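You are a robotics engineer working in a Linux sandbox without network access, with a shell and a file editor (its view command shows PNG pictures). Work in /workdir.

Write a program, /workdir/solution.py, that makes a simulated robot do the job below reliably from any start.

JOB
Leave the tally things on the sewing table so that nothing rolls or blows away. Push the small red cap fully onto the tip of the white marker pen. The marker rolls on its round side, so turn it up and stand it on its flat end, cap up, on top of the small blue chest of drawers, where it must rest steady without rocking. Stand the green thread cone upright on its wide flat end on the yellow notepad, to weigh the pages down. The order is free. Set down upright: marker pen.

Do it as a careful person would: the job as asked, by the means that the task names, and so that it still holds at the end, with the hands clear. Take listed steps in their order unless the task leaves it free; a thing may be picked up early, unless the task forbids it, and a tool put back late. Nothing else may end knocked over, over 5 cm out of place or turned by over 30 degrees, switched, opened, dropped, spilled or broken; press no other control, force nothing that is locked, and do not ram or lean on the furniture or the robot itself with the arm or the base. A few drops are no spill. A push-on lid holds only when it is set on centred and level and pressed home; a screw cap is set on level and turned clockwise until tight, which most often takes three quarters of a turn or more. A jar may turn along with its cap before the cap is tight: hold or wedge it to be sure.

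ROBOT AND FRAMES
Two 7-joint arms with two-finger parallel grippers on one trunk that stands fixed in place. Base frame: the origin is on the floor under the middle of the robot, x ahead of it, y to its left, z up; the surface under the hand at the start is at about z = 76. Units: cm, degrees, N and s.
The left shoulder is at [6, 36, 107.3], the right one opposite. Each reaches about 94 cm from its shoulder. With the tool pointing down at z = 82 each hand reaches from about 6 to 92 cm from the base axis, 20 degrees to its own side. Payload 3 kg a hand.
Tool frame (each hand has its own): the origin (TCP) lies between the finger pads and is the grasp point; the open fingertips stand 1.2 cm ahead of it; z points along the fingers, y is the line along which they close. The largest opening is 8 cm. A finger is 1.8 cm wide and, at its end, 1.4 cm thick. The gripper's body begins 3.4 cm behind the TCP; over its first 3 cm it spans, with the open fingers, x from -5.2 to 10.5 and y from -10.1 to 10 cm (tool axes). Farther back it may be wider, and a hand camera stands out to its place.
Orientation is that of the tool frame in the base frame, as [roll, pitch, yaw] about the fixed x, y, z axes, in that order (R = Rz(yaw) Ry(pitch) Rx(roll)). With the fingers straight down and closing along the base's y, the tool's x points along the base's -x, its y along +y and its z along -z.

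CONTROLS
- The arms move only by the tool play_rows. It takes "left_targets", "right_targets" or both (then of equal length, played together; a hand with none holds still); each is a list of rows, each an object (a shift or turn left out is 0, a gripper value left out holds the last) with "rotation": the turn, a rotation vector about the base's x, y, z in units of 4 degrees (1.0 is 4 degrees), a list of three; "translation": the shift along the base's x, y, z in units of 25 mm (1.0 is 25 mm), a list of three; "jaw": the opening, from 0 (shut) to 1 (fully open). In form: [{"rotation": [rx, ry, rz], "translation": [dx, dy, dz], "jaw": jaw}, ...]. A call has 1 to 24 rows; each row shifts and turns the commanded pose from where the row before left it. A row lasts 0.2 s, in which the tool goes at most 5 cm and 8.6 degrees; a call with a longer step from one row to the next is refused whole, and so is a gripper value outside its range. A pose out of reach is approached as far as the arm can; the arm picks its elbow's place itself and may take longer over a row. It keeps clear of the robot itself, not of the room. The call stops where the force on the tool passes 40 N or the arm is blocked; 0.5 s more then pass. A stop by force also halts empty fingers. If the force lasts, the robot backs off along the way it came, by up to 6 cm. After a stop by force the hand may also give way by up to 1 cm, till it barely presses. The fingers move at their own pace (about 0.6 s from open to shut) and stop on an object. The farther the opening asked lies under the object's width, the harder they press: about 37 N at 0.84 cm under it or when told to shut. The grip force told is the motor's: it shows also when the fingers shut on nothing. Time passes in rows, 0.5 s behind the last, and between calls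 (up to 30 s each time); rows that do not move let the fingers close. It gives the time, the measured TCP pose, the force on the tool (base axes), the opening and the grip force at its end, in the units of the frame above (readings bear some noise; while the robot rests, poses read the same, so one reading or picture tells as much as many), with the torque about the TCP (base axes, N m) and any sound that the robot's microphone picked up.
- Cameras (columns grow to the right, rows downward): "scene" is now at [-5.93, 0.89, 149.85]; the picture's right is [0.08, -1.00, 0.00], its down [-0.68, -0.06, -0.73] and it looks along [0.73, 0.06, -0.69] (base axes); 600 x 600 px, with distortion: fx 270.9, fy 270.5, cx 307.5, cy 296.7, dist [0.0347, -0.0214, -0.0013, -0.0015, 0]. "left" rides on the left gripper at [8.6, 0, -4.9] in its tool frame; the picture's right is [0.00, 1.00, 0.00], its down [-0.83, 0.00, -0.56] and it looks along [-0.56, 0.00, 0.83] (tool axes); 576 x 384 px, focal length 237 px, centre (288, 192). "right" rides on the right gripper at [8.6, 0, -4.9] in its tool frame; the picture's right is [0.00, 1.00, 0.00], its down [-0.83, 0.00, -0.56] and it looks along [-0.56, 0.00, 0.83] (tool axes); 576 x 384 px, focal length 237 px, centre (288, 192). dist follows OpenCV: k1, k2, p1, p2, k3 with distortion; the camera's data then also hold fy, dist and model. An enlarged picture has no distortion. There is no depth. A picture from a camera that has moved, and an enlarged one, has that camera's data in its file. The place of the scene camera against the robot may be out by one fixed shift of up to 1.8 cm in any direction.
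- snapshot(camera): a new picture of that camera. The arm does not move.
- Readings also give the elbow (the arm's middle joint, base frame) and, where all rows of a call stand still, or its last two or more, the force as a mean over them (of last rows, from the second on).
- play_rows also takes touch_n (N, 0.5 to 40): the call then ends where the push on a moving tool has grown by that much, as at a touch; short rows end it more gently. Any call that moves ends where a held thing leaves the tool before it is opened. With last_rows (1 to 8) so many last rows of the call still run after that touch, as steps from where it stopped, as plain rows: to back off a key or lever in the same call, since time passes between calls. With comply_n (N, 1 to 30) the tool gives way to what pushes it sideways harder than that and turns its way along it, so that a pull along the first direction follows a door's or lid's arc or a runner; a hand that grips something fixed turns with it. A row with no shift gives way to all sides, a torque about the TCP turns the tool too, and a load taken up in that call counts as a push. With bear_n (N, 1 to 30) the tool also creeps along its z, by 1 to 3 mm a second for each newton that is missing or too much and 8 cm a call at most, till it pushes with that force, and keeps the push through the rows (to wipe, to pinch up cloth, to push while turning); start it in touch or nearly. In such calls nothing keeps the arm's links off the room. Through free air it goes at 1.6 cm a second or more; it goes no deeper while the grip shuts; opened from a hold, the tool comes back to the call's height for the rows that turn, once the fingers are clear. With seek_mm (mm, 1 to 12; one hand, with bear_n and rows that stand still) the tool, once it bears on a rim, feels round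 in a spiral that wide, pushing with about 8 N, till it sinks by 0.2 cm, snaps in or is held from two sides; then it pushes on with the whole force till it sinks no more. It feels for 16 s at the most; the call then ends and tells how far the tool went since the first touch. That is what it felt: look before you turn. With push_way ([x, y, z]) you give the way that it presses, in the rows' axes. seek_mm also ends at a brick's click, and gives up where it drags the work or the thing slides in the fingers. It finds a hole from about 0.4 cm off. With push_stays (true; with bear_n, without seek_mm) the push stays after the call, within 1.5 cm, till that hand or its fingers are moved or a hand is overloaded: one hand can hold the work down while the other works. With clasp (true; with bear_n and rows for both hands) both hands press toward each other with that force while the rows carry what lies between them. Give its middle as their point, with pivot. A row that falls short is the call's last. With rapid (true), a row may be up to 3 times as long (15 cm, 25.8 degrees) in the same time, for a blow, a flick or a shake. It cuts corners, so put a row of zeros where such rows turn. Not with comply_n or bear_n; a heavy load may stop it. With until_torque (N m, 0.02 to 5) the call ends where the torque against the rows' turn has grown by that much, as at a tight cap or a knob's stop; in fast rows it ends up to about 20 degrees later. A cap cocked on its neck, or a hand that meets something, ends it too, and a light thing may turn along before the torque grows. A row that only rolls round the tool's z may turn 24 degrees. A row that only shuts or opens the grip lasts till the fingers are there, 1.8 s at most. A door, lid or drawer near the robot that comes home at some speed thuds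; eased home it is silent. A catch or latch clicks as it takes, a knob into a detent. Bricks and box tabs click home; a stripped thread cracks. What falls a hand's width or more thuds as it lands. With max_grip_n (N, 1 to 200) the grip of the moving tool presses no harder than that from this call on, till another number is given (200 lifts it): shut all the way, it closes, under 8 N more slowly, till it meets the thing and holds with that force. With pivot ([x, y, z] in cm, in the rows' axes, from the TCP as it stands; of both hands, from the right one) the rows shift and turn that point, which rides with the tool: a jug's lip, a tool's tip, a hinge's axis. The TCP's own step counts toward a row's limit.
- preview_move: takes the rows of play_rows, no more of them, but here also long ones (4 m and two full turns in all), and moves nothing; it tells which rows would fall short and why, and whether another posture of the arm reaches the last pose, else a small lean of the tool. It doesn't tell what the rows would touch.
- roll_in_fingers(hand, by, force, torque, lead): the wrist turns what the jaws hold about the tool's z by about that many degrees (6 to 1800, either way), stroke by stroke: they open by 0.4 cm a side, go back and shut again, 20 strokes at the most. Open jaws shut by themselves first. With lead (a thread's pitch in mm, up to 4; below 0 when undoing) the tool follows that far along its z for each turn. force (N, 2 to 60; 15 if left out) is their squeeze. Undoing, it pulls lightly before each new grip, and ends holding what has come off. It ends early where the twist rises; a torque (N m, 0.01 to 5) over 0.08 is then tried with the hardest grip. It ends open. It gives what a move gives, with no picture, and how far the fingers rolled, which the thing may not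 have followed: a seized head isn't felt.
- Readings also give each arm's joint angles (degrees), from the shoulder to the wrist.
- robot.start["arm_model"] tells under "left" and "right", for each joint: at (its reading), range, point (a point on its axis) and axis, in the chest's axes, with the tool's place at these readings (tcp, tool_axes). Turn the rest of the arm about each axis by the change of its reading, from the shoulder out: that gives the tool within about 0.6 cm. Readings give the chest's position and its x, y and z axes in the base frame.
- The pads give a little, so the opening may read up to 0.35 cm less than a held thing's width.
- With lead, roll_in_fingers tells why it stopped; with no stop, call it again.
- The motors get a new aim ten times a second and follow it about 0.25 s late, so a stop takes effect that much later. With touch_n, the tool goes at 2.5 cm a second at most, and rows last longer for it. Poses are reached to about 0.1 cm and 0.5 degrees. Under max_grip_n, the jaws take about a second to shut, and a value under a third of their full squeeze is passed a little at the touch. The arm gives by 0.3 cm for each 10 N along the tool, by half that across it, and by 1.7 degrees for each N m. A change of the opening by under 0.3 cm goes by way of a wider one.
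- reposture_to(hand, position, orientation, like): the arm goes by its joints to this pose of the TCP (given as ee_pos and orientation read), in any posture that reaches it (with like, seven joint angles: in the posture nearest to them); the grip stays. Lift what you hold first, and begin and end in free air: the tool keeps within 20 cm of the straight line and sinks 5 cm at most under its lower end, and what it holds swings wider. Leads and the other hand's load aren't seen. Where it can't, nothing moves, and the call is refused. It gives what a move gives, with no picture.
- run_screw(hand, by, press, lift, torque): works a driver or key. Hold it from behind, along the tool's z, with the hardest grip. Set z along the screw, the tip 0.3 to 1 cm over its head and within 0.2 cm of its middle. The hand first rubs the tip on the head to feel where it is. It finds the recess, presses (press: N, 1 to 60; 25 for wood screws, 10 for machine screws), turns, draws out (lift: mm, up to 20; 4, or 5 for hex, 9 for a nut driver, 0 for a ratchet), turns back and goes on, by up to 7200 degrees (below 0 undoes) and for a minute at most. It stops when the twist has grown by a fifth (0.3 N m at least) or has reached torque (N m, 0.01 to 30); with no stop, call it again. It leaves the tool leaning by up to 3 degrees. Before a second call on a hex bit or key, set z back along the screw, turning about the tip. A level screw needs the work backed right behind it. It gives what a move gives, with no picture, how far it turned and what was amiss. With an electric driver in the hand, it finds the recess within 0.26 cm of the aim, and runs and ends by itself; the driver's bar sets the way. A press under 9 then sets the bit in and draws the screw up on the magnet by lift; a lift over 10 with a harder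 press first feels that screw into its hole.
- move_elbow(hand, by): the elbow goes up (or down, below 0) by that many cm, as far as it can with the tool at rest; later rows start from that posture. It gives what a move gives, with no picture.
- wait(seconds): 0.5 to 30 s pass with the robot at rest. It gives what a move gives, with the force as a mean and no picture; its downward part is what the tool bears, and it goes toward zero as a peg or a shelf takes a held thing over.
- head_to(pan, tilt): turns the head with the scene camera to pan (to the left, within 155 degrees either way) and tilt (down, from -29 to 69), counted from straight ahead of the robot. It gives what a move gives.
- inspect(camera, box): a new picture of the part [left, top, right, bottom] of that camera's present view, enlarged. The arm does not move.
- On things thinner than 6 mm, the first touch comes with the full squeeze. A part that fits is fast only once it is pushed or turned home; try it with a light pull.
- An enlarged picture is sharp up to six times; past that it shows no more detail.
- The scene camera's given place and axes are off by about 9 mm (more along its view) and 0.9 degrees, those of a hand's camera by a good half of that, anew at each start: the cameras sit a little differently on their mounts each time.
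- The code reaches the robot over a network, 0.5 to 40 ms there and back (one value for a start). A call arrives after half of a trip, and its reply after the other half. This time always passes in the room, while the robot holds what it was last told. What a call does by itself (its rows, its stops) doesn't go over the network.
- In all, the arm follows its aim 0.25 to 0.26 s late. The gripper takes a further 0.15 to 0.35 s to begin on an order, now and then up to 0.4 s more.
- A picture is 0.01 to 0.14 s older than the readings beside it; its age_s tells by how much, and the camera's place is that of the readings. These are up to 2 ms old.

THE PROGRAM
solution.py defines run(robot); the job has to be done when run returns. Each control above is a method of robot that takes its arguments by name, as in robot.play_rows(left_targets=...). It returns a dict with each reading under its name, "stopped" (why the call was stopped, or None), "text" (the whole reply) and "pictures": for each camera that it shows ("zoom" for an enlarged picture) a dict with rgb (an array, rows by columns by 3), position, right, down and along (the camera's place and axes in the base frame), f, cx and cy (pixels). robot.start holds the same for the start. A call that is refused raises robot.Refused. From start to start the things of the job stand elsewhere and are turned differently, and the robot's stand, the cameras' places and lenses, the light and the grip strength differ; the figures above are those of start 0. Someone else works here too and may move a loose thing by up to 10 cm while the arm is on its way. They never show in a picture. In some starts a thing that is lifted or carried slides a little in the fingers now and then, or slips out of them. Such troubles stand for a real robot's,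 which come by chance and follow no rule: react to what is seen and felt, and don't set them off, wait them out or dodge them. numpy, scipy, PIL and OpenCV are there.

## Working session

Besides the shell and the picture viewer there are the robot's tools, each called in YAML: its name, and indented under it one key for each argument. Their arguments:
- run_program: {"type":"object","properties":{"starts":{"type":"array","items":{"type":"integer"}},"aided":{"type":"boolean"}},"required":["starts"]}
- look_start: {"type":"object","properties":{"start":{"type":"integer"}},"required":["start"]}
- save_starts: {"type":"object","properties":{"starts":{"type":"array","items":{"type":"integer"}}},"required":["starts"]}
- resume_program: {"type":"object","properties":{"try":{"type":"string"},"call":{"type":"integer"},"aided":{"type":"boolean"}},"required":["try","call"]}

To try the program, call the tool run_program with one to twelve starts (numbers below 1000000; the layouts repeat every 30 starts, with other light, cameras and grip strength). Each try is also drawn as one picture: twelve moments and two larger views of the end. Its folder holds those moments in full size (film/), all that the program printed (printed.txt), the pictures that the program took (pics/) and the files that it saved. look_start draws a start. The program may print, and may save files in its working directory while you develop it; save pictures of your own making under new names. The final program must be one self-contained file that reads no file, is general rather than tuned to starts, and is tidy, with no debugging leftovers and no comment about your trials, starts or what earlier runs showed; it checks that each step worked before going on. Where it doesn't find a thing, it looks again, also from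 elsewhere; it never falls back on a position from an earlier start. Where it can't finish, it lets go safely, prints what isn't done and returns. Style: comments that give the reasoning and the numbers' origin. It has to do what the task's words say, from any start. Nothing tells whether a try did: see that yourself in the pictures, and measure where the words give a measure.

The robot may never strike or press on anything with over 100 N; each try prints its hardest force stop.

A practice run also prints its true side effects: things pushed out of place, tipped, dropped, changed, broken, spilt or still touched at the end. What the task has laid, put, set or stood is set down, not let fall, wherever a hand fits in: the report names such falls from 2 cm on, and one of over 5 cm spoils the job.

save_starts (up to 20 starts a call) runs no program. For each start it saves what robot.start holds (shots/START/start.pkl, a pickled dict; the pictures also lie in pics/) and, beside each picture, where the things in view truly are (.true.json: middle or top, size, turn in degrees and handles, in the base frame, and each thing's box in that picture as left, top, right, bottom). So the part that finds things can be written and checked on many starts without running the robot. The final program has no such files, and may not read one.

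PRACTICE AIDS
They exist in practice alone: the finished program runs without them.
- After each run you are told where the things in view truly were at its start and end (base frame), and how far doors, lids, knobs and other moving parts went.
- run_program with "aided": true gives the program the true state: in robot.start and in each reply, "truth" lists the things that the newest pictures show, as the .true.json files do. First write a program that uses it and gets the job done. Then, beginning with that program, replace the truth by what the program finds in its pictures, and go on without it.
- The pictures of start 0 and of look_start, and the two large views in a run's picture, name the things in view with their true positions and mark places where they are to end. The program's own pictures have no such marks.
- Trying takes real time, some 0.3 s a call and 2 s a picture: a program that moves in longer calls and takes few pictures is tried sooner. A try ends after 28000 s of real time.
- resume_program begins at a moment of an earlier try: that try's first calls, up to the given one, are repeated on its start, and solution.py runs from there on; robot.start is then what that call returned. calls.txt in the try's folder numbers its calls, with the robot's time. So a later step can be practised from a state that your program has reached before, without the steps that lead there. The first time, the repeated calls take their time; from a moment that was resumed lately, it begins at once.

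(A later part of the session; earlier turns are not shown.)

```bash
cd /workdir && cat src/c_motion.py
```

```text
# ---------------------------------------------------------------- the arms

# The hand and wrist as balls in the tool frame: x, y, z, radius.
HAND_BALLS = ([(0, y, z, 2.4) for y in (-8, -4, 0, 4, 8) for z in (-6, -10)]
              + [(-3.2, 0, -6.8, 2.4), (4.8, 0, -7.5, 2.4), (8.7, 0, -6.6, 2.4), (0, -7, -14, 2.5),
                 (0, 7, -14, 2.5), (0, 0, -15, 4.6), (0, 0, -20, 5), (0, 0, -25, 5.5)])
LOAD_BALLS = 5
EASY_POSTURE = (0, -25, 0, 145, 0, 60, 0)      # elbow up, fingers down, 40 cm before the shoulder
CAMERA_PLACE = (8.6, 0, -4.9)


def tool_balls(opening, load=None, grip=None):
    """The hand with its fingers at an opening, and with a thing held at a pose in the tool frame."""
    balls = HAND_BALLS + [(0, side * (opening / 2 + out), z, radius) for side in (-1, 1)
                          for out, z, radius in ((0.7, 0.3, 0.9), (1.0, -1.2, 1.1), (1.2, -2.8, 1.3))]
    if load:
        heights = np.linspace(0.6 * load.radius, load.length - load.radius, LOAD_BALLS)
        balls = balls + [(*apply(grip, height * UP), load.radius) for height in heights]
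    return np.array(balls, float)


def placed(poses, balls):
    """Balls carried by each of many poses."""
    centres = balls[:, :3] @ poses[:, :3, :3].swapaxes(1, 2) + poses[:, None, :3, 3]
    return np.concatenate([centres, np.broadcast_to(balls[:, 3:], (*centres.shape[:2], 1))], axis=2)


def differences(starts, goals):
    """Shifts and turns (in radians) that lead from many poses to their goals."""
    turns = Rotation.from_matrix(goals[:, :3, :3] @ starts[:, :3, :3].swapaxes(1, 2))
    return goals[:, :3, 3] - starts[:, :3, 3], turns.as_rotvec()


class Arm:
    """One arm: its controls, its latest readings, what it holds, and a model of its joints."""

    def __init__(self, robot, side):
        self.robot, self.side = robot, side
        self.outwards = 1 if side == "left" else -1
        self.load = self.grip = None    # the thing held, and its pose in the tool frame
        self.lost_at = None             # where the hand was when a thing last slipped out
        self.heard, self.knocks = [], 0
        self.read(robot.start)

        model = robot.start["arm_model"][side]
        trunk = np.array(robot.start["chest position"])
        self.points, self.axes = model["point"] + trunk, np.array([unit(a) for a in model["axis"]])
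        self.zero, self.limits = np.array(model["at"]), np.transpose(model["range"]).astype(float)
        self.limits[0, 3] = 30      # at 27 degrees the elbow is straight and the arm loses its way
        self.tool = np.eye(4)
        self.tool[:3] = np.transpose([*model["tool_axes"], model["tcp"] + trunk])
        self.twists = np.zeros((7, 4, 4))
        for twist, axis, point in zip(self.twists, self.axes, self.points):
            twist[:3] = np.cross(axis, [*np.eye(3), -point]).T
        self.shoulder = self.points[0]

        # The forearm is a tube up from the wrist, with a plate on the side of the robot's middle.
        elbow, wrist = self.points[3:5]
        along = self.axes[4] * np.sign(self.axes[4] @ (elbow - wrist))
        plate = -7.5 * self.outwards * self.axes[5]
        self.elbow_ball = np.array([(*elbow, 9.0)])
        self.forearm_balls = np.array([(*(wrist + d * along), 6.0) for d in (0, 8, 16, 24, 32)]
                                      + [(*(wrist + d * along + plate), 5.5) for d in (0, 8, 16)])

    def links(self, joints):
        """For many sets of joint angles: how far each link has moved, and then the tool's pose."""
        angles = np.radians(joints - self.zero)[:, :, None, None]
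        turns = np.eye(4) + np.sin(angles) * self.twists + (1 - np.cos(angles)) * (self.twists @ self.twists)
        links = list(itertools.accumulate(turns.swapaxes(0, 1), np.matmul))
        return np.stack(links + [links[-1] @ self.tool], axis=1)

    def balls(self, joints, on_tool):
        links = self.links(joints)
        return np.concatenate([placed(links[:, 3], self.elbow_ball), placed(links[:, 4], self.forearm_balls),
                               placed(links[:, 7], on_tool)], axis=1)

    def solve(self, joints, goals, rounds):
        """Joint angles for many goals, and which were reached.

        Damped least squares with 30 cm counting as one radian picks the elbow as the robot does.
        """
        for remaining in range(rounds, -1, -1):
            links = self.links(joints)
            shifts, turns = differences(links[:, 7], goals)
            errors = np.c_[shifts / 30, turns]
            if not remaining:
                return joints, np.linalg.norm(errors, axis=1) < 0.005
            axes = np.einsum("nkij,kj->nki", links[:, :7, :3, :3], self.axes)
            points = np.einsum("nkij,kj->nki", links[:, :7, :3, :3], self.points) + links[:, :7, :3, 3]
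            rates = np.concatenate([np.cross(axes, links[:, 7:, :3, 3] - points) / 30, axes], axis=2)
            damped = rates.swapaxes(1, 2) @ rates + 1e-3 * np.eye(6)
            steps = np.degrees(rates @ np.linalg.solve(damped, errors[..., None]))[..., 0]
            steps /= np.maximum(1, abs(steps).max(1, keepdims=True) / 20)
            joints = np.clip(joints + steps, *self.limits)

    def read(self, reply):
        self.pose = make_pose(reply[f"{self.side}_ee_pos"])
        self.pose[:3, :3] = Rotation.from_euler("xyz", reply[f"{self.side}_orientation"], degrees=True).as_matrix()
        self.joints = np.array(reply[f"{self.side}_joint angles"], float)
        self.opening, self.stopped = reply[f"{self.side}_opening"], reply["stopped"]
        self.heard += [line for line in reply["text"].splitlines() if line.startswith("heard")]

    def play(self, rows, **options):
        self.read(self.robot.play_rows(**{f"{self.side}_targets": rows}, **options))
        if self.load and self.opening < self.load.radius:
            lost, self.load, self.lost_at = self.load, None, self.pose[:3, 3]
            raise Setback(f"the {lost.name} slipped out of the fingers")

    def set_opening(self, opening):
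        if abs(opening - self.opening) > 0.3:
            self.play([{"jaw": opening / FULL_OPENING}])

    def slide(self, goal, pace, **options):
        """A straight move at some cm a row (and twice that in degrees); says if it was stopped."""
        shift, turn = (d[0] for d in differences(self.pose[None], goal[None]))
        turn = np.degrees(turn)
        count = int(max(np.linalg.norm(shift) / pace, np.linalg.norm(turn) / max(2 * pace, 1))) + 1
        row = {"translation": (shift / count / 2.5).tolist(), "rotation": (turn / count / 4).tolist()}
        for done in range(0, count, 24):
            self.play([row] * min(24, count - done), **options)
            if self.stopped:
                return True
        return False

    def move(self, goal, pace=4.0):
        """A move through free air.

        With a load it goes by touch, and so at a crawl: what slips out then falls straight down,
        and what only slides down pushes nothing away (the pad gives at about 3 N).
        """
        if self.feel(goal, min(pace, 2.0), 2.5) if self.load else self.slide(goal, pace):
            self.knocks += not self.load
            raise Setback(f"the {self.side} arm met something on its way")
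        if np.linalg.norm(self.pose[:3, 3] - goal[:3, 3]) > 1 or angle_between(self.pose[:3, 0], goal[:3, 0]) > 4:
            raise Setback(f"the {self.side} arm fell short of its goal")

    def feel(self, goal, pace, force):
        """A move that ends at a touch; says if there was one.  It overshoots by about one row."""
        return self.slide(goal, pace, touch_n=force)


# ---------------------------------------------------------------- planning

def block(pose, low, high, margin):
    """An obstacle: a box between two corners in a pose's frame, padded all round."""
    return np.linalg.inv(pose @ make_pose(np.add(low, high) / 2)), np.subtract(high, low) / 2, margin


def rod(start, end, radius):
    along = end - start
    return block(swung(make_pose(start), along, start), (0, 0, 0), np.linalg.norm(along) * UP, radius)


class Rehearsal:
    """Prices postures and straight moves of an arm, many at a time; infinity rules one out.

    One unit is a step of 3 cm in free air.  Coming within 4 cm of an obstacle or 15 degrees of a
    joint's end costs extra, since neither the model nor the things' places are exact.  A load is
    best kept low and away from the table's edges, in case it slips.
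    """

    def __init__(self, arm, blocks, table, opening, load=None, grip=None):
        self.arm, self.on_tool, self.loaded = arm, tool_balls(opening, load, grip), load is not None
        self.to_table = np.linalg.inv(table)
        frames, self.halves, self.margins = (np.array(column) for column in zip(*blocks))
        self.axes, self.origins = frames[:, :3, :3].reshape(-1, 3).T, frames[:, :3, 3]
        # An arm that is too close to something already may still move away from it.
        self.least = np.minimum(self.gaps(arm.balls(arm.joints[None], self.on_tool))[0] - 0.1, 0)

    def distances(self, points):
        local = (points @ self.axes).reshape(*points.shape[:-1], -1, 3) + self.origins
        outside = np.maximum(abs(local) - self.halves, 0)
        return np.sqrt(np.einsum("...i,...i", outside, outside)) - self.margins

    def edge_distance(self, points):
        x, y, _ = apply(self.to_table, points).T
        return np.minimum(x, TABLE_WIDTH / 2 - abs(y))

    def gaps(self, balls):
        gaps = self.distances(balls[..., :3]) - balls[..., 3:]
        if self.loaded:     # a load goes by touch, and needs less room
            gaps[:, -LOAD_BALLS:] = np.maximum(gaps[:, -LOAD_BALLS:], 2.5 * gaps[:, -LOAD_BALLS:])
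        return gaps.min(1)

    def strain(self, joints):
        balls = self.arm.balls(joints, self.on_tool)
        gaps = self.gaps(balls)
        leeway = np.minimum(joints - self.arm.limits[0], self.arm.limits[1] - joints)
        cost = 8 * (np.maximum(1 - gaps / 4, 0) ** 2).sum(1) + 5 * (np.maximum(1 - leeway / 15, 0) ** 2).sum(1)
        if self.loaded:
            middles = balls[:, -LOAD_BALLS:, :3].mean(1)
            cost += 0.3 * (middles[:, 2] - TABLE_Z) + 2 * np.maximum(10 - self.edge_distance(middles), 0)
        return np.where((gaps > self.least).all(1) & (leeway > 0).all(1), cost, np.inf)

    def sweep(self, joints, goals, costs):
        """The joint angles after straight moves, and the costs so far with theirs added."""
        joints, costs = joints.copy(), np.array(costs, float)
        starts = self.arm.links(joints)[:, 7]
        shifts, turns = differences(starts, goals)
        counts = np.maximum(np.linalg.norm(shifts, axis=1) / 3, np.linalg.norm(turns, axis=1) / 0.12) // 1 + 1
        for step in itertools.count(1):
            going = np.flatnonzero((counts >= step) & np.isfinite(costs))
            if not len(going):
                return joints, costs
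            share, aims = step / counts[going, None], starts[going]
            aims[:, :3, 3] += share * shifts[going]
            aims[:, :3, :3] = Rotation.from_rotvec(share * turns[going]).as_matrix() @ aims[:, :3, :3]
            after, reached = self.arm.solve(joints[going], aims, 2)
            travel = np.maximum(1, abs(after - joints[going]).max(1) / 10) ** 2
            strain = (self.strain(after) + self.strain((joints[going] + after) / 2)) / 2
            costs[going] += np.where(reached, travel + strain, np.inf)
            joints[going] = after

    def follow(self, joints, paths, costs):
        """The costs so far with those of some straight moves, one after the other, added."""
        for goals in paths.swapaxes(0, 1):
            joints, costs = self.sweep(joints, goals, costs)
        return costs


def screen(far, near, options, costs):
    """Prices options without the way there, and gives the posture in which each begins.

    An option is a pose in free air, judged by the far rehearsal, and the straight moves that
    follow it, judged by the near one.  It is sought from the present posture and from an easy one.
    """
    arm, count = far.arm, len(options)
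    options = np.concatenate([options, options])
    joints, reached = arm.solve(np.repeat([arm.joints, EASY_POSTURE], count, axis=0), options[:, 0], 30)
    costs = np.tile(costs + np.zeros(count), 2) + np.where(reached, far.strain(joints), np.inf)
    costs[count:] += 20     # the elbow may not come to where the easy posture has it
    costs = near.follow(joints, options[:, 1:], costs + abs(joints - arm.joints).max(1) / 10)
    better = np.arange(count) + count * costs.reshape(2, count).argmin(0)
    return costs[better], joints[better]


def plan(far, near, options, costs, random):
    """The index of the best option and the poses that lead to its first, or None.

    A tree of straight moves grows from the arm's posture through random poses, which lie above
    and between the start, the goals and the free air before the robot.
    """
    arm = far.arm
    rough, postures = screen(far, near, options, costs)
    chosen = [index for index in np.argsort(rough)[:10] if np.isfinite(rough[index])]
    if not chosen:
        return None
    tree = fresh = [(0.0, arm.joints, [])]
    best = (np.inf, None)
    for depth in range(7):
        pairs = list(itertools.product(fresh, chosen))
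        if pairs:
            index = np.array([index for _, index in pairs])
            joints, totals = far.sweep(np.array([node[1] for node, _ in pairs]), options[index, 0],
                                       costs[index] + [node[0] for node, _ in pairs])
            totals = near.follow(joints, options[index, 1:], totals)
            (_, _, route), winner = pairs[totals.argmin()]
            if totals.min() < best[0]:
                best = (totals.min(), (winner, route + [options[winner, 0]]))
        if best[0] < rough.min() + 15 + 40 * depth:
            break
        parents = [tree[k] for k in random.integers(len(tree), size=60)]
        stops = np.array([waypoint(arm, node[1], postures[random.choice(chosen)], random) for node in parents])
        joints, totals = far.sweep(np.array([node[1] for node in parents]), stops, [node[0] for node in parents])
        fresh = [(totals[k], joints[k], parents[k][2] + [stops[k]])
                 for k in np.argsort(totals)[:25] if np.isfinite(totals[k])]
        tree = tree + fresh
    return best[1]


def waypoint(arm, posture, goal, random):
    """A random pose between three postures: a given one, the goal's and the easy one.

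    Its place, height and turn are drawn apart, so that a way can rise first.  The turn is drawn
    among the joint angles, so that a wound-up wrist goes the long way round.
    """
    postures = np.array([posture, goal, EASY_POSTURE])
    across, rising, turning = random.dirichlet((0.5, 0.5, 0.1 if arm.load else 0.25), 3)
    *poses, stop = arm.links(np.vstack([postures, turning @ postures]))[:, 7]
    places, scatter = np.array(poses)[:, :3, 3], random.uniform(0, 1.3)
    stop[:2, 3] = across @ places[:, :2] + random.normal(0, 7 * scatter, 2)
    stop[2, 3] = rising @ places[:, 2] + random.uniform(0, 20 * scatter)
    return turned(stop, scatter * random.normal(0, (8, 8, 20)), stop[:3, 3])
```

```bash
cd /workdir && cat src/d_room.py
```

```text
# ---------------------------------------------------------------- what is where

# The table and what is fixed to it, in its frame: two corners of a box, and a padding that
# includes 1.5 cm for the error of that frame.
FIXTURES = (((0, -90, -10), (150, 90, 0), 0.0),             # top, widened over the trolley beside it
            ((15, -4, 0), (15, -4, 53), 2.5),               # thread stand: pole and crossbar,
            ((5, -4, 50), (25, -4, 50), 2.5),
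            ((5.5, -6.5, 7), (10.5, -1.5, 7), 3.2),         # the empty disc and its pin,
            ((8, -4, 7), (8, -4, 15), 2.0),
            ((20, -6, 7), (24, -2, 16), 4.0),               # the disc with the red cone
            ((35, 15.5, 16), (38.5, 23.5, 24.5), 1.5),      # handwheel
            ((38, 13, 0), (90, 28, 30), 1.5))               # sewing machine
RED_FIXTURES = ((22, -4, 10), (22, -4, 13), (22, -4, 16), (58, -7, 2), (66, -7, 2))     # that cone, and the brush
HANDLES = ((8, -3.5, 1), (10.5, 3.5, 8.5), 0.3)     # in the chest's frame
WORK_AREA = ((0, -40, 0), (60, 40, 12.5), 1.0)      # kept clear of while a thing is unaccounted for
FLOORS = (TABLE_Z, TABLE_Z + PAD_SIZE[2], TABLE_Z + CHEST_SIZE[2])
SURVEY_SPOTS = ((12, 22), (12, -22), (32, -22), (30, 20), (10, 0), (50, -20), (30, 35), (45, 0))


class Room:
    """What is known of the table and the loose things on it, and the ways to learn more."""

    def __init__(self, robot):
        self.robot = robot
        self.arms = [Arm(robot, "left"), Arm(robot, "right")]
        self.random = np.random.default_rng(0)
        pictures = robot.start["pictures"]
        self.cameras = {name: Camera(pictures[name]) for name in ("left", "right", "scene")}
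        # The head's camera counts half, as its place is twice as uncertain.
        self.table = find_table([self.view(name, pictures[name]) for name in self.cameras], (1, 1, 0.5))
        self.things = [CHEST, PAD, CONE, CAP, MARKER]   # each is sought before what may be taken for it
        self.poses = {}         # of those that are found and not held
        self.given_up = set()   # those that a whole search did not find
        self.drawer_sides = (0, 180)    # both count until the chest's front or back has been seen
        self.restlessness = 0   # a random price on each choice, so that a mistake is not repeated

    def missing(self):
        held = [arm.load for arm in self.arms]
        return [shape for shape in self.things if shape not in (*self.poses, *held, *self.given_up)]

    def middle(self, shape):
        return apply(self.poses[shape], shape.middle)

    def inset(self, point, support):
        """How far a point lies within the edges of the chest's or the pad's top."""
        return (support.high - abs(apply(np.linalg.inv(self.poses[support]), point)))[:2].min()

    def floor_under(self, shape, pose):
        """The height of what would carry a thing at a pose; None beside the table."""
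        point = apply(pose, shape.length / 2 * UP)
        for support in (CHEST, PAD):
            if shape.radius and support in self.poses and self.inset(point, support) > 0:
                return TABLE_Z + support.high[2]
        x, y, _ = apply(np.linalg.inv(self.table), point)
        return TABLE_Z if -3 < x < 70 and abs(y) < TABLE_WIDTH / 2 + 3 else None

    # ---- moving about

    def blocks(self, arm, touching=None):
        """All that an arm has to keep clear of."""
        blocks = [block(self.table, *fixture) for fixture in FIXTURES + (WORK_AREA,) * bool(self.missing())]
        for shape, pose in self.poses.items():
            if not shape.radius:
                blocks.append(block(pose, shape.low, shape.high, 0.3 * (shape is CHEST)))
            elif shape is not touching:
                blocks.append(rod(*apply(pose, np.outer((0.5 * shape.radius, shape.length - 0.7 * shape.radius), UP)),
                                  shape.radius + 0.3))
        if CHEST in self.poses:
            blocks += [block(self.poses[CHEST] @ make_pose(turn=yaw * UP), *HANDLES) for yaw in self.drawer_sides]
        other = self.arms[arm is self.arms[0]]
        elbow, wrist = other.balls(other.joints[None], tool_balls(0))[0, :2, :3]
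        return blocks + [rod(other.shoulder, elbow, 10), rod(elbow, wrist, 13), rod(wrist, other.pose[:3, 3], 12),
                         rod(arm.shoulder, arm.shoulder - 40 * UP, 10)]

    def rehearsals(self, arm, opening, load=None, grip=None, touching=None):
        """One for the way there, and one for the last moves, which are meant to touch something."""
        return (Rehearsal(arm, self.blocks(arm), self.table, opening, load, grip),
                Rehearsal(arm, self.blocks(arm, touching), self.table, opening))

    def go(self, arm, options, costs, touching=None):
        """Takes the arm to the first pose of the best option, and gives that option's index."""
        opening = loose(arm.opening) if arm.load else arm.opening
        costs = costs + self.random.uniform(0, self.restlessness, len(options))
        found = len(options) and plan(*self.rehearsals(arm, opening, arm.load, arm.grip, touching),
                                      np.array(options), costs, self.random)
        if not found:
            raise NoWay(f"the {arm.side} arm finds no free way")
        for pose in found[1]:
            arm.move(pose)
        return found[0]

    def withdraw(self, arm):
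        """Takes an empty hand straight up or back, out from among the things, and opens it."""
        rise = max(TABLE_Z + 17 - arm.pose[2, 3], 5)
        ways = np.array([[shifted(arm.pose, rise * UP)], [backed_off(arm.pose, 8)], [shifted(arm.pose, 5 * UP)]])
        rehearsal = self.rehearsals(arm, arm.opening)[0]
        free = np.isfinite(rehearsal.follow(np.tile(arm.joints, (3, 1)), ways, np.zeros(3)))
        arm.feel(ways[free.argmax() if free.any() else -1, 0], 2.0, 8)
        arm.set_opening(FULL_OPENING)

    def shift_load(self, arm):
        """Raises a held thing off whatever it may touch, and turns it to get another background."""
        arm.feel(shifted(arm.pose, 2 * UP), 0.5, 4)
        self.go(arm, [[turned(arm.pose, yaw * UP, arm.pose[:3, 3])] for yaw in (-25, 25, 0)], np.array([0, 0, 50]))

    def park(self, arm):
        """Out of the other arm's way and well over the things, with the table in the camera's view."""
        places = np.array(list(itertools.product((32, 24, 40), (40, 30, 52, 64), (110, 104, 118))))
        options = [[tool_pose(place * (1, arm.outwards, 1), 0, 10)] for place in places]
        self.go(arm, options, np.linalg.norm(places - places[0], axis=1))

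    def look(self, arm, point, distance, swing=0, tilt=15):
        """Shows the camera a point, as near to a wished view as the arm and the room allow.

        The fingers fill the lower third of the picture, so the point is brought to the middle of
        the rest, which is 22 degrees from the fingers' direction.
        """
        ways = np.array(list(itertools.product(range(-80, 81, 20), range(0, 61, 15), (0, 5, 12))))
        bearing = heading_of(point - arm.shoulder)
        aside = max(np.tan(np.radians(22)) * (distance - CAMERA_PLACE[2]) - CAMERA_PLACE[0], 0)
        tools = np.array([tool_pose(point, bearing + s, t) @ make_pose((aside, 0, -distance - more)) for s, t, more in ways])
        lenses = np.array([apply(tool, CAMERA_PLACE) for tool in tools])
        lines = point + np.linspace(0.3, 1, 15)[:, None] * (lenses[:, None] - point)
        hidden = (self.rehearsals(arm, 0)[0].distances(lines) < 0).any(1).sum(1)
        self.go(arm, tools[:, None], abs(ways - (swing, tilt, 0)) @ (0.8, 0.8, 3) + 50 * hidden)

    def red_backdrop(self, shape, tools, poses):
        """A price for each view from a tool pose in which a red thing would be lost against more red."""
        lenses = np.array([apply(tool, CAMERA_PLACE) for tool in tools])
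        rays = np.array([unit(apply(pose, shape.middle) - lens) for pose, lens in zip(poses, lenses)])
        to_red = apply(self.table, RED_FIXTURES)[:, None] - lenses
        along = np.maximum((to_red * rays).sum(2, keepdims=True), 0)
        aside = np.linalg.norm(to_red - along * rays, axis=2).min(0)
        return 40 * (shape.colour == "red") * (aside < 6)

    def nearest_arm(self, *points):
        """The empty-handed arm with the shortest reach to some points."""
        return min((arm for arm in self.arms if not arm.load),
                   key=lambda arm: np.linalg.norm(np.array(points) - arm.shoulder, axis=1).max())

    # ---- seeing

    def view(self, name, picture, with_load=True):
        """A picture in which the arms, and mostly what they hold, count as hiding the rest."""
        balls = []
        for arm in self.arms:
            on_tool = tool_balls(arm.opening, arm.load if with_load else None, arm.grip)
            balls += [*placed(arm.pose[None], on_tool)[0], *arm.balls(arm.joints[None], on_tool[:0])[0]]
            if arm.load is CAP and not with_load and MARKER in self.poses:      # red behind red has no edge
                balls += [(*apply(self.poses[MARKER], z * UP), 0.6) for z in np.linspace(BARREL_TOP, 12, 5)]
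        return View(picture, self.cameras[name], balls)

    def snapshot(self, name, with_load=True):
        return self.view(name, self.robot.snapshot(camera=name)["pictures"][name], with_load)

    def close_up(self, name, wide, shape, pose, with_load=True):
        """An enlargement, up to the six times that stay sharp, of a thing and 1 cm around it."""
        pixel, depth = wide.project(apply(pose, shape.middle))
        share = max(2 * wide.f * (shape.reach + 1) / depth / wide.size.min(), 1 / 6)
        if share > 0.7:
            return wide
        half = share * wide.size / 2
        centre = np.clip(pixel, half, wide.size - half)
        box = np.rint([*(centre - half), *(centre + half)]).astype(int).tolist()
        return self.view(name, self.robot.inspect(camera=name, box=box)["pictures"]["zoom"], with_load)

    def guesses(self, shape, wide, pixel, area):
        """Poses of a thing at rest that would roughly explain a patch of its colour."""
        poses = [centred(shape, pose, wide, pixel) for floor in FLOORS
                 for pose in resting_poses(shape, wide, pixel, floor)
                 if self.floor_under(shape, pose) == floor and 0.3 < area / (wide.drawn(shape, pose).sum() + 1) < 2.5]
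        return [pose for pose in poses if wide.overlap(shape, pose) > 0.3]

    def candidates(self, shape, wide):
        """Lists of poses to try for a thing: where it was, then one list for each unclaimed patch."""
        if shape in self.poses and wide.overlap(shape, self.poses[shape], expected=True) > 0.15:
            yield [self.poses[shape]]
        claims = [wide.drawn(other, pose) for other, pose in self.poses.items()
                  if other is not shape and other.colour == shape.colour]
        for pixel, area in wide.blobs(shape.colour):
            if not any(claim[round(pixel[1]), round(pixel[0])] for claim in claims):
                yield self.guesses(shape, wide, pixel, area)

    def sight(self, shape, name, wide):
        """Measures a thing in a camera's present view; gives the picture that showed it, or None."""
        known, best, found = self.poses.get(shape), shape.match, None
        enough = 0.6 if known is None or shape.radius else 0.3
        for guesses in filter(None, self.candidates(shape, wide)):
            view = self.close_up(name, wide, shape, guesses[0])
            for guess in sorted(guesses, key=lambda pose: -view.overlap(shape, pose))[:7]:
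                pose = fit(shape, guess, [view], freedom_at_rest(shape, guess))
                # A part of the outline confirms a thing where it was, but does not place it anew.
                stayed = guess is known and np.linalg.norm(pose[:3, 3] - known[:3, 3]) < 1.5
                toppled = known is not None and stands(known) and not stands(pose)
                overlap = view.overlap(shape, pose, stayed) + 0.015 * stayed - 0.05 * toppled
                if overlap > best and (stayed or view.share_seen(shape, pose) > enough):
                    best, found, self.poses[shape] = overlap, view, pose
                if best > 0.97:
                    break
            if best > 0.88:
                break
        if shape is CAP and best > 0.88 and not stands(self.poses[CAP]):
            self.poses[CAP] = mouth_checked(self.poses[CAP], found)
        if shape is CHEST and best > 0.85:
            ways = [self.poses[CHEST] @ make_pose(turn=yaw * UP) for yaw in (0, 180)]
            overlaps = [found.overlap(CHEST, way) for way in ways]
            if np.ptp(overlaps) > 0.05:
                self.poses[CHEST], self.drawer_sides = ways[np.argmax(overlaps)], (0,)
        return found

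    def search(self, name):
        """Seeks all missing things in a camera's present view."""
        if self.missing():
            wide = self.snapshot(name)
            for shape in self.missing():
                self.sight(shape, name, wide)

    def find(self, *needed):
        """Seeks what is missing: with the hands as they stand, under where a thing was last held,
        from one place after another, and at last with the head's camera."""
        self.given_up -= set(needed)
        for arm in self.arms:
            self.search(arm.side)
        points = [arm.lost_at * (1, 1, 0) + FLOORS[1] * UP for arm in self.arms if arm.lost_at is not None]
        for point in points + [apply(self.table, (*spot, 3)) for spot in SURVEY_SPOTS]:
            if self.missing():
                arm = self.nearest_arm(point)
                with contextlib.suppress(NoWay):
                    self.look(arm, point, 28, swing=self.random.choice((-20, 0, 20)))
                self.search(arm.side)
        if self.missing():
            near = apply(self.table, (20, 0, 0)) - self.robot.start["pictures"]["scene"]["position"]
            self.robot.head_to(pan=heading_of(near), tilt=angle_between(near, near * (1, 1, 0)))
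            self.search("scene")
        self.given_up |= set(self.missing())
        for shape in self.given_up.intersection(needed):
            raise Setback(f"cannot find the {shape.name}")

    def expect(self, shape, name, wide):
        view = self.sight(shape, name, wide)
        if view is None:
            if shape.radius or not any(arm.load for arm in self.arms):      # with a load there is no searching
                del self.poses[shape]
            raise Setback(f"the {shape.name} is not where it was")
        return view

    def examine(self, arm, shape, closer=0, **way):
        """Takes a look at all of a thing, and another if it turns out to be somewhere else."""
        for _ in range(3):
            aim = self.middle(shape)
            self.look(arm, aim, 1.5 * shape.reach + 9 - closer, **way)
            view = self.expect(shape, arm.side, self.snapshot(arm.side))
            if np.linalg.norm(self.middle(shape) - aim) < 3:
                break
        return view

    def calibrate(self, arm, shape):
        """Finds how a hand's camera really sits, from one thing seen from four sides and distances."""
        camera = self.cameras[arm.side]
        if camera.landmark in (shape, CAP):     # the small, sharp cap gives the best result
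            return
        views = [self.examine(arm, shape, closer, swing=swing, tilt=tilt)
                 for closer, swing, tilt in ((-3, -40, 15), (0, 0, 45), (-3, 40, 15), (4, 0, 0))]
        pose = self.poses[shape]
        pose = fit(shape, pose, views, freedom_at_rest(shape, pose), slack=1, calibrate=True)
        if min(view.overlap(shape, pose, expected=True) for view in views) < shape.match + 0.1:
            camera.mount = np.zeros(6)
            raise Setback(f"the views of the {shape.name} disagree")
        self.poses[shape], camera.landmark = pose, shape

    def confirm(self, arm, shape, tolerance=1.5):
        """Measures a thing again, and any small one near the hand that looks out of place."""
        before = dict(self.poses)
        wide = self.snapshot(arm.side)
        self.expect(shape, arm.side, wide)
        for other, pose in before.items():
            near = other is not shape and other.radius and np.linalg.norm(pose[:3, 3] - arm.pose[:3, 3]) < 22
            if near and wide.share_seen(other, pose) > 0.7 and wide.overlap(other, pose, expected=True) < 0.4:
                self.sight(other, arm.side, wide)
            shift = np.linalg.norm(apply(pose, other.middle) - self.middle(other))
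            if shift > (tolerance if other is shape else 1.5) or angle_between(pose[:3, 2], self.poses[other][:3, 2]) > 10:
                raise Setback(f"the {other.name} has moved")

    def measure_load(self, arm, freedom=CARRIED):
        """Finds how the held thing sits in the fingers; if not as it did, tries slides and swivels.

        A cap held from above is taken not to swivel: that would hardly change its outline, and
        its weight gives it no cause to.
        """
        shape, pose = arm.load, arm.pose @ arm.grip
        foot, axis = arm.grip[:3, 3], arm.grip[:3, 2]
        pads = arm.pose @ make_pose(foot - (foot @ axis) * axis, (0, heading_of(axis[::-2]), 0))
        swivels = range(-40, 41, 8) if shape is CONE or axis[2] > -0.6 else (0,)
        wide = self.snapshot(arm.side, False)

        def attempts():
            yield pose, freedom
            yield pose, SLIPPED
            slid = [pads @ make_pose(turn=(0, swivel, 0)) @ make_pose(slide * UP) @ np.linalg.inv(pads) @ pose
                    for slide in np.arange(-3, 2.1, 0.5) for swivel in swivels]
            for guess in sorted(slid, key=lambda guess: -wide.overlap(shape, guess, expected=True))[:2]:
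                yield guess, SLIPPED

        best, found = shape.match, None
        for guess, allowed in attempts():
            if guess is not pose or allowed is freedom:
                view = self.close_up(arm.side, wide, shape, guess, False)
            fitted = fit(shape, guess, [view], np.multiply(allowed, (1, 1, 1, 1, any(swivels), 1, 1)), frame=pads)
            overlap = view.overlap(shape, fitted, expected=True) - 0.02 * (allowed is SLIPPED)
            if overlap > best:
                best, found = overlap, fitted
            if best > 0.9:
                break
        if found is None:
            raise Setback(f"cannot see how the {shape.name} sits in the fingers")
        arm.grip = np.linalg.inv(arm.pose) @ found

    def measure_lean(self, arm, spot):
        """Corrects the held pen's lean by where its foot is, if the camera sees past the cap.

        On a line along the chest's top, away from the camera, the white foot is the steepest rise
        of brightness: 7 to 18 % in half a millimetre, where shade makes 3 % at the most.
        """
        view = self.snapshot(arm.side)
        away = (spot - view.pose()[:3, 3]) * (1, 1, 0)
        line = spot + np.arange(-3.5, 2, 0.05)[:, None] * unit(away)
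        light = map_coordinates(view.rgb[..., 0], view.project(line)[0].T[::-1], order=1, mode="nearest")
        rises = np.gradient(np.log(light + 5))
        if np.linalg.norm(away) > 5 and rises.max() > 0.05:
            pose, foot = arm.pose @ arm.grip, line[rises.argmax()] + PEN.radius * unit(away)
            cap = apply(pose, PEN.middle)
            arm.grip = np.linalg.inv(arm.pose) @ swung(pose, cap - foot, cap)
```

```bash
cd /workdir && cat src/e_job.py
```

```text
# ---------------------------------------------------------------- the job

HOVER = 3.0     # a carried thing's height over its floor: clears the pad by about 2 cm
LEAN = 17.0     # of the cap as it meets the marker's neck
OUT, DRAW = 0.4, 0.35   # its shifts to the low side and back: the aim's error, 0.3 cm, and a little more
SPINS = range(0, 360, 15)
SLEWS = (0, -10, 10, -20, 20, -30, 30)      # at 30 degrees the open pads pass a marker by 0.6 cm


def righted(pose, place):
    """A nearly upright pose made quite upright by the least turn, with its foot at a place."""
    return shifted(swung(pose, UP, pose[:3, 3]), place - pose[:3, 3])


def approach(tool):
    """The poses of a pick: stand off, grip, lift."""
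    return [backed_off(tool, 8), tool, shifted(tool, HOVER * UP)]


def placings(spots, grip):
    """Options for standing a held thing at some spots, turned any way: hover, set down, withdraw."""
    tools = [make_pose(spot, spin * UP) @ np.linalg.inv(grip) for spot in spots for spin in SPINS]
    return np.array([approach(tool)[::-1] for tool in tools]), np.zeros(len(tools))


class Job:
    """The steps of the job.  Each may be begun again after a setback, from the state it finds."""

    def __init__(self, robot):
        self.robot, self.room = robot, Room(robot)
        self.arm = self.room.arms[0]    # the one at work
        self.troubles = (Setback, robot.Refused)
        self.cap_home = False
        self.taken = None               # the held thing's pose before it was lifted, and the tool's

    def use_arm(self, *shapes):
        """Chooses the arm that reaches some things best, and parks the other."""
        room = self.room
        room.find(*shapes)
        if not self.arm.load:
            self.arm = room.nearest_arm(*map(room.middle, shapes))
            room.park(room.arms[self.arm is room.arms[0]])
        return self.arm

    # ---- where things can go

    def placings_on(self, support, shape, grip):
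        """Options for standing a held thing on the chest or the pad, the nearer its middle the better."""
        leeway = support.high[:2] - 5.5     # keeps even the cone's foot 2 cm from the edges
        offsets = np.array([(*(leeway * share * level(heading)[:2]), support.high[2])
                            for share, step in ((0, 360), (0.5, 45), (1, 45)) for heading in range(0, 360, step)])
        options, costs = placings(apply(self.room.poses[support], offsets), grip)
        costs += np.repeat(4 * np.linalg.norm(offsets[:, :2], axis=1), len(SPINS))
        return options, costs + self.room.red_backdrop(shape, options[:, 0], options[:, 0] @ grip)

    def cappings(self, grip):
        """Options for putting the held cap on: stand off with the nib in view, hover, lean, push home."""
        marker = self.room.poses[MARKER]
        neck = apply(marker, NECK_TOP * UP)
        options, costs = placings([apply(marker, BARREL_TOP * UP)], grip)
        options = np.array([[away, shifted(home, 5 * UP), turned(shifted(home, 2.5 * UP), -LEAN * home[:3, 1], neck), home]
                            for _, home, away in options])
        return options, (costs + self.room.red_backdrop(MARKER, options[:, 0], [marker] * len(options))
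                         + self.room.red_backdrop(CAP, options[:, 1], options[:, 1] @ grip))

    def spots_near(self, point):
        """The nearest places on the bare table, well within its edges, priced by their distance."""
        room = self.room
        spots = apply(room.table, list(itertools.product(range(9, 40, 4), range(-30, 31, 5), (0,))))
        spots = [spot for spot in spots if all(room.inset(spot, s) < -5 for s in (PAD, CHEST) if s in room.poses)]
        spots = np.array(sorted(spots, key=lambda spot: np.linalg.norm(spot - point))[:20])
        return spots, np.linalg.norm(spots - point, axis=1)

    def stands_on(self, shape, support):
        pose = self.room.poses.get(shape)
        return pose is not None and stands(pose) and self.room.inset(pose[:3, 3], support) > shape.radius + 1

    # ---- taking hold

    def gripping(self, shape, pose, height, tilt):
        """The tool's pose for a grip on a thing at rest, with the pads side by side."""
        tool = pose @ tool_pose(height * UP, 0 if stands(pose) else heading_of(pose[2, :2]), tilt)
        # The fingertips stand up to 1.5 cm under the TCP, and must clear the floor.
        tool[2, 3] = max(tool[2, 3], (self.room.floor_under(shape, pose) or TABLE_Z) + 1.55)
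        return tool

    def grasps(self, shape, height, tilt, slews=SLEWS):
        """Tool poses and prices for one grip: from all sides of a standing thing, and over a lying
        one slewed by some angles, which may keep the wide hand off the chest."""
        room, pose = self.room, self.room.poses[shape]
        tool = self.gripping(shape, pose, height, tilt)
        if tool[2, 2] > -0.1:
            return
        ends = apply(pose, np.outer((0, shape.length), UP))
        surroundings = room.rehearsals(self.arm, 0, touching=shape)[1]
        for yaw in SPINS if stands(pose) else slews:
            about = turned(np.eye(4), yaw * UP, tool[:3, 3])
            if stands(pose):
                # A pad that meets the clip at a slant would spin the cap.
                to_clip = angle_between(abs((about @ tool)[:3, 1] @ pose[:3, :3]), (1, 0, 0))
                yield about @ tool, 10 * (shape is CAP and 10 < to_clip < 55)
            else:
                swing = (yaw + 90) % 180 - 90
                swung_ends = apply(turned(np.eye(4), swing * UP, tool[:3, 3]), ends)
                if swing == 0 or surroundings.distances(swung_ends).min() > 0.4:
                    yield about @ tool, abs(swing)

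    def take(self, shape, grasps):
        """Grips a thing, once it is seen to keep still, at the best of some priced tool poses."""
        room, arm, planned = self.room, self.arm, self.room.poses[shape]
        tools, prices = zip(*grasps)
        tool = tools[room.go(arm, [approach(tool) for tool in tools], np.array(prices), shape)]
        room.confirm(arm, shape)
        self.robot.wait(seconds=1)
        room.confirm(arm, shape, 0.25)
        pose = room.poses[shape]
        if not stands(pose):
            tool = turned(tool, (heading_of(pose[:3, 2]) - heading_of(planned[:3, 2])) * UP, planned[:3, 3])
        tool = shifted(tool, pose[:3, 3] - planned[:3, 3])
        arm.move(backed_off(tool, 7))
        touched = arm.feel(backed_off(tool, 1.2), 0.5, 4) or arm.feel(tool, 0.2, 4)
        if touched and np.linalg.norm(arm.pose[:3, 3] - tool[:3, 3]) > 0.5:
            raise Setback(f"the fingers met something on their way to the {shape.name}")
        if stands(pose) and room.snapshot(arm.side).overlap(shape, pose, expected=True) < 0.45:
            raise Setback(f"the {shape.name} is not between the fingers")
        arm.set_opening(0)
        if arm.opening < shape.radius:
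            arm.set_opening(loose(2 * shape.radius))
            raise Setback(f"the fingers missed the {shape.name}")
        grip = np.linalg.inv(arm.pose) @ room.poses.pop(shape)
        arm.load, arm.grip = shape, swung(grip, grip[:3, 2] * (1, 0, 1), np.zeros(3))   # flat pads swing it square
        self.taken = arm.pose @ arm.grip, arm.pose

    def lift(self):
        self.arm.move(shifted(self.arm.pose, HOVER * UP), 0.5)

    def pick(self, shape, onward):
        """Lifts a thing by a grip that suits what is to follow; onward gives that grip's options."""
        room, arm = self.room, self.arm
        arm.set_opening(loose(2 * shape.radius))
        grasps = []
        for height, tilt, price in shape.grips(room.poses[shape]):
            grip = np.linalg.inv(tool_pose(height * UP, 0, tilt))
            price += screen(*room.rehearsals(arm, arm.opening, shape, grip, MARKER), *onward(grip))[0].min()
            grasps += [(tool, price + extra) for tool, extra in self.grasps(shape, height, tilt)]
        try:
            self.take(shape, grasps)
        except NoWay:
            self.move_clear(shape)
            raise Setback(f"the {shape.name} was in an awkward place and had to be moved first") from None
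        room.measure_load(arm, JUST_GRIPPED)
        self.lift()

    def move_clear(self, shape):
        """Takes a thing by any grip that there is room for, the more from above and the nearer its
        middle the better, and lays it where there is more.  If there is none, pushes it."""
        slews = SLEWS + tuple(slew + 180 for slew in SLEWS)
        grasps = [(tool, price + 2 * abs(height - shape.length / 2) + 30 * np.hypot(*tool[:2, 2]))
                  for height in np.linspace(1.2, shape.length - 1.2, 5) for tilt in range(-145, 46, 12)
                  for tool, price in self.grasps(shape, height, tilt, slews)]
        try:
            self.take(shape, grasps)
        except NoWay:
            self.nudge(shape)
        else:
            self.lift()
            self.lay_down()

    def nudge(self, shape):
        """Pushes a thing towards open ground with the shut fingertips.

        Only a hand that stands square to the chest gets close to it, so all ways count from there.
        """
        room, arm, pose = self.room, self.arm, self.room.poses[shape]
        arm.set_opening(0)
        far, near = room.rehearsals(arm, 0, touching=shape)
        floor = room.floor_under(shape, pose) or TABLE_Z
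        points = apply(pose, np.outer(np.linspace(shape.radius, shape.length - shape.radius, 3), UP))
        points[:, 2] = floor + 1.8      # for the TCP: the tips then pass 0.3 to 0.6 cm over the floor
        headings = heading_of(room.poses[CHEST][:3, 0]) + np.arange(0, 360, 15)
        hands = [tool_pose((0, 0, 0), heading, tilt) for heading in headings for tilt in (0, 28, -30, -55)]
        options, costs = [], []
        for way, length in itertools.product(map(level, headings[::2]), (3, 7)):
            track = points + np.linspace(1, length, 4)[:, None, None] * way
            if (near.distances(track).min() < 0.3 or near.edge_distance(track[-1]).min() < 5
                    or room.floor_under(shape, shifted(pose, (length + 2) * way)) != floor):
                continue
            openness = near.distances(track[-1].mean(0) + 8 * UP).min()
            for point, aside in itertools.product(np.unique(points, axis=0), (-1, 0, 1)):
                starts = make_pose(point - (shape.radius + 2.5) * way + aside * np.cross(UP, way)) @ hands
                for start in starts[far.gaps(placed(starts, far.on_tool)).min(1) > 0]:
                    end = shifted(start, (length + 1) * way)
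                    options.append([backed_off(start, 8), start, end, backed_off(end, 5)])
                    costs.append(8 * (10 - openness) + 5 * abs(aside))
        _, start, end, _ = options[room.go(arm, options, np.array(costs), shape)]
        if not arm.feel(start, 0.3, 3):
            arm.feel(end, 0.3, 4)
        arm.move(backed_off(arm.pose, 5), 1.0)

    # ---- letting go

    def let_go(self):
        """Opens the fingers and draws them back along their own line, past the thing."""
        arm = self.arm
        shape, arm.load = arm.load, None
        self.room.poses[shape] = arm.pose @ arm.grip
        arm.set_opening(loose(arm.opening))
        arm.move(backed_off(arm.pose, 8), 1.0)

    def lay_down(self):
        """Sets the held thing on the bare table as it was taken, where it is easy to take again."""
        room, arm, shape = self.room, self.arm, self.arm.load
        pose, tool = self.taken
        middle = apply(pose, shape.length / 2 * UP)
        middle[2] = room.floor_under(shape, pose) or TABLE_Z
        spots, costs = self.spots_near(middle)
        moves = [make_pose(spot, yaw * UP) @ make_pose(-middle) for spot in spots for yaw in range(0, 360, 30)]
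        again = self.gripping(shape, pose, *shape.grips(pose)[0][:2])
        ease = screen(*room.rehearsals(arm, loose(2 * shape.radius)),
                      np.array([approach(move @ again) for move in moves]), np.repeat(costs, 12))[0]
        move = moves[room.go(arm, [approach(move @ tool)[::-1] for move in moves], np.minimum(ease, 500))]
        arm.feel(shifted(move @ tool, -0.4 * UP), 0.2, 2)
        self.let_go()
        room.expect(shape, arm.side, room.snapshot(arm.side))

    def set_down(self, support):
        """Stands the held thing on the chest or the pad, lowering it until it touches."""
        room, arm, shape = self.room, self.arm, self.arm.load
        room.measure_load(arm)
        options, costs = self.placings_on(support, shape, arm.grip)
        spot = (options[room.go(arm, options, costs), 1] @ arm.grip)[:3, 3]
        room.confirm(arm, support)
        for height in (HOVER, 1):
            room.measure_load(arm)
            self.hold_upright(spot + height * UP)
        self.lower_onto(spot)

    def hold_upright(self, place):
        arm = self.arm
        arm.move(righted(arm.pose @ arm.grip, place) @ np.linalg.inv(arm.grip), 1.0)

    def lower_onto(self, spot):
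        """Lowers the held thing from 1 cm until it touches, lets go and sees that it stands."""
        room, arm, shape = self.room, self.arm, self.arm.load
        touched = arm.feel(shifted(arm.pose, -2.2 * UP), 0.15, 2)
        if not touched or (arm.pose @ arm.grip)[2, 3] > spot[2] + 0.8:
            raise Setback(f"the {shape.name} did not touch down where it should")
        self.leave_standing(spot)

    def leave_standing(self, spot):
        room, arm, shape = self.room, self.arm, self.arm.load
        self.let_go()
        room.poses[shape] = righted(room.poses[shape], spot)
        room.expect(shape, arm.side, room.snapshot(arm.side))

    def stand_on(self, shape, support, landmark):
        """Stands a thing on the chest or the pad; the camera is first calibrated on a landmark."""
        room, arm = self.room, self.use_arm(shape, support)
        if arm.load not in (None, shape):
            self.lay_down()
        if not arm.load:
            room.calibrate(arm, landmark)
            room.examine(arm, support)
            room.examine(arm, shape)
            self.pick(shape, lambda grip: self.placings_on(support, shape, grip))
        self.set_down(support)
        if not self.stands_on(shape, support):
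            raise Setback(f"the {shape.name} does not stand on the {support.name}")

    # ---- the cap

    def hook_cap(self, scatter):
        """Works the cap's mouth over the marker's neck; says if it is on.

        The bore is only 0.2 mm wider than the flat-topped neck, finer than the arm can aim.  So
        the cap comes down leaning, draws its low rim against the neck, which centres the two,
        and is then righted step by step while it sinks.  The aim is scattered by up to some cm,
        so that a miss is not repeated.
        """
        arm = self.arm
        neck = apply(self.room.poses[MARKER], NECK_TOP * UP) + (*self.room.random.uniform(-scatter, scatter, 2), 0)
        upright = righted(arm.pose @ arm.grip, neck)
        low_side = unit(np.cross(UP, arm.pose[:3, 1]))

        def tool(height, lean=0.0, offset=0.0):
            cap = turned(upright, lean * np.cross(UP, low_side), neck)
            return shifted(cap, height * UP + offset * low_side) @ np.linalg.inv(arm.grip)

        def height():
            return (arm.pose @ arm.grip)[2, 3] - neck[2]

        arm.move(tool(1.4), 1.0)
        if arm.feel(tool(0.35), 0.15, 1.5):     # the nib, 0.9 cm long, should enter untouched
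            return False
        arm.slide(tool(0.35, LEAN, OUT), 1.5)
        arm.feel(tool(-0.3, LEAN, OUT), 0.05, 1.5)
        rim = height()
        arm.slide(tool(rim + 0.08, LEAN, OUT), 0.1)
        arm.slide(tool(rim + 0.08, LEAN, -DRAW), 0.1)
        arm.feel(tool(rim - 0.4, LEAN, -DRAW), 0.05, 1.5)
        for lean, offset in ((LEAN * 2 / 3, -DRAW), (LEAN / 3, -0.77 * DRAW), (0, -0.36 * DRAW)):
            arm.slide(tool(height() + 0.03, lean, offset), 1.0)
            arm.feel(tool(height() - 0.3, lean, offset), 0.05, 1.5)
        arm.slide(tool(height()), 0.1)
        return arm.feel(tool(-3.0), 0.12, 4) and height() < -0.3

    def press_cap(self):
        """Pushes the cap home, where it snaps at about 12 N; says if that was heard.

        The aim lies 2.5 cm deeper, as the arm gives and the cap may slide in the fingers.
        """
        arm = self.arm
        way = self.room.poses[MARKER][2, 3] + BARREL_TOP - (arm.pose @ arm.grip)[2, 3]
        aim = shifted(arm.pose, (way - 2.5) * UP)
        for force in (18, 28, 32):
            resisted = arm.feel(aim, 0.15, force)
            if "snap" in "".join(arm.heard):
                return True
            if not resisted:
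                raise Setback("the marker gave way under the cap")
        return False

    def put_cap_on(self):
        """Pushes the cap onto the marker, which stands on the chest."""
        room, arm = self.room, self.use_arm(MARKER, CHEST)
        if not arm.load:
            room.calibrate(arm, CAP)
            room.examine(arm, CAP)
            self.pick(CAP, self.cappings)
        room.measure_load(arm)
        room.go(arm, *self.cappings(arm.grip), MARKER)
        for scatter in (0, 0.15, 0.3):
            room.measure_load(arm)
            room.confirm(arm, MARKER)
            away, hover = arm.pose, shifted(backed_off(arm.pose, -8), 5 * UP)
            arm.move(hover)
            room.measure_load(arm)
            arm.heard.clear()
            if self.hook_cap(scatter):
                break
            arm.slide(shifted(arm.pose, (hover[2, 3] - arm.pose[2, 3]) * UP), 0.5)
            arm.move(hover)
            arm.move(away)
        else:
            raise Setback("the cap does not go on")
        self.cap_home = self.press_cap()
        room.things = [CHEST, PAD, CONE, PEN]
        arm.load, arm.grip = PEN, arm.grip @ make_pose(-BARREL_TOP * UP)
        self.release_pen(room.poses.pop(MARKER)[:3, 3])

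    def release_pen(self, spot):
        """Lets go of the capped marker, after setting it down anew if it leans.

        A cap that swivels in the fingers pushes the marker's foot aside, and at a lean of
        8 degrees the marker would topple.
        """
        room, arm = self.room, self.arm
        room.measure_load(arm)
        room.measure_lean(arm, spot)
        pose = arm.pose @ arm.grip
        spot[:2] = pose[:2, 3]
        if angle_between(pose[:3, 2], UP) < 3:
            self.leave_standing(spot)
        else:
            self.hold_upright(spot + 0.5 * UP)
            self.lower_onto(spot)

    # ---- the two halves of the job

    def ensure(self, shape, support, landmark):
        """Stands a thing on its support, unless a fresh look shows that it is there."""
        self.room.find(shape, support, landmark)
        if self.stands_on(shape, support) and not self.arm.load:
            self.room.examine(self.use_arm(shape, support), shape)
        if not self.stands_on(shape, support):
            self.stand_on(shape, support, landmark)

    def weigh_down_pad(self):
        self.ensure(CONE, PAD, CONE)

    def cap_and_stand_marker(self):
        if PEN in self.room.things:
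            self.ensure(PEN, CHEST, PEN)
        else:
            self.ensure(MARKER, CHEST, CAP)
            self.put_cap_on()

    def free_hand(self):
        """Lays down what is held; if there is no way to, lowers it where it is until it touches."""
        with contextlib.suppress(*self.troubles):
            if self.arm.load:
                self.lay_down()
        with contextlib.suppress(*self.troubles):
            if self.arm.load:
                self.arm.feel(shifted(self.arm.pose, (TABLE_Z - self.arm.pose[2, 3]) * UP), 0.3, 2)
                self.let_go()

    def persist(self, step):
        """Begins a step again after each setback, 15 times at the most; says if it was done.

        A held thing is kept for two more tries, and then laid down to be taken anew.
        """
        room, stuck = self.room, 0
        for attempt in range(15):
            if sum(arm.knocks for arm in room.arms) > 2:    # the table is not as modelled: do no more harm
                break
            room.restlessness = 3 * attempt
            try:
                step()
                return True
            except self.troubles as trouble:
                print(f"Trying again: {trouble}")
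                stuck = stuck + 1 if self.arm.load else 0
                if stuck > 2 or isinstance(trouble, NoWay):
                    self.free_hand()
                with contextlib.suppress(*self.troubles):
                    if self.arm.load:
                        room.shift_load(self.arm)
                    else:
                        room.withdraw(self.arm)
        self.free_hand()
        return False


def run(robot):
    job = Job(robot)
    steps = {"the cone on the notepad": job.weigh_down_pad, "the capped marker on the chest": job.cap_and_stand_marker}
    for _ in range(2):      # the second round looks whether both still hold, and mends what does not
        undone = [name for name, step in steps.items() if not job.persist(step)]
    if not job.cap_home:
        undone.append("the cap pushed home until it snaps")
    with contextlib.suppress(*job.troubles):
        job.room.park(job.arm)
    print("Not done: " + "; ".join(undone) if undone else "Done.")
```

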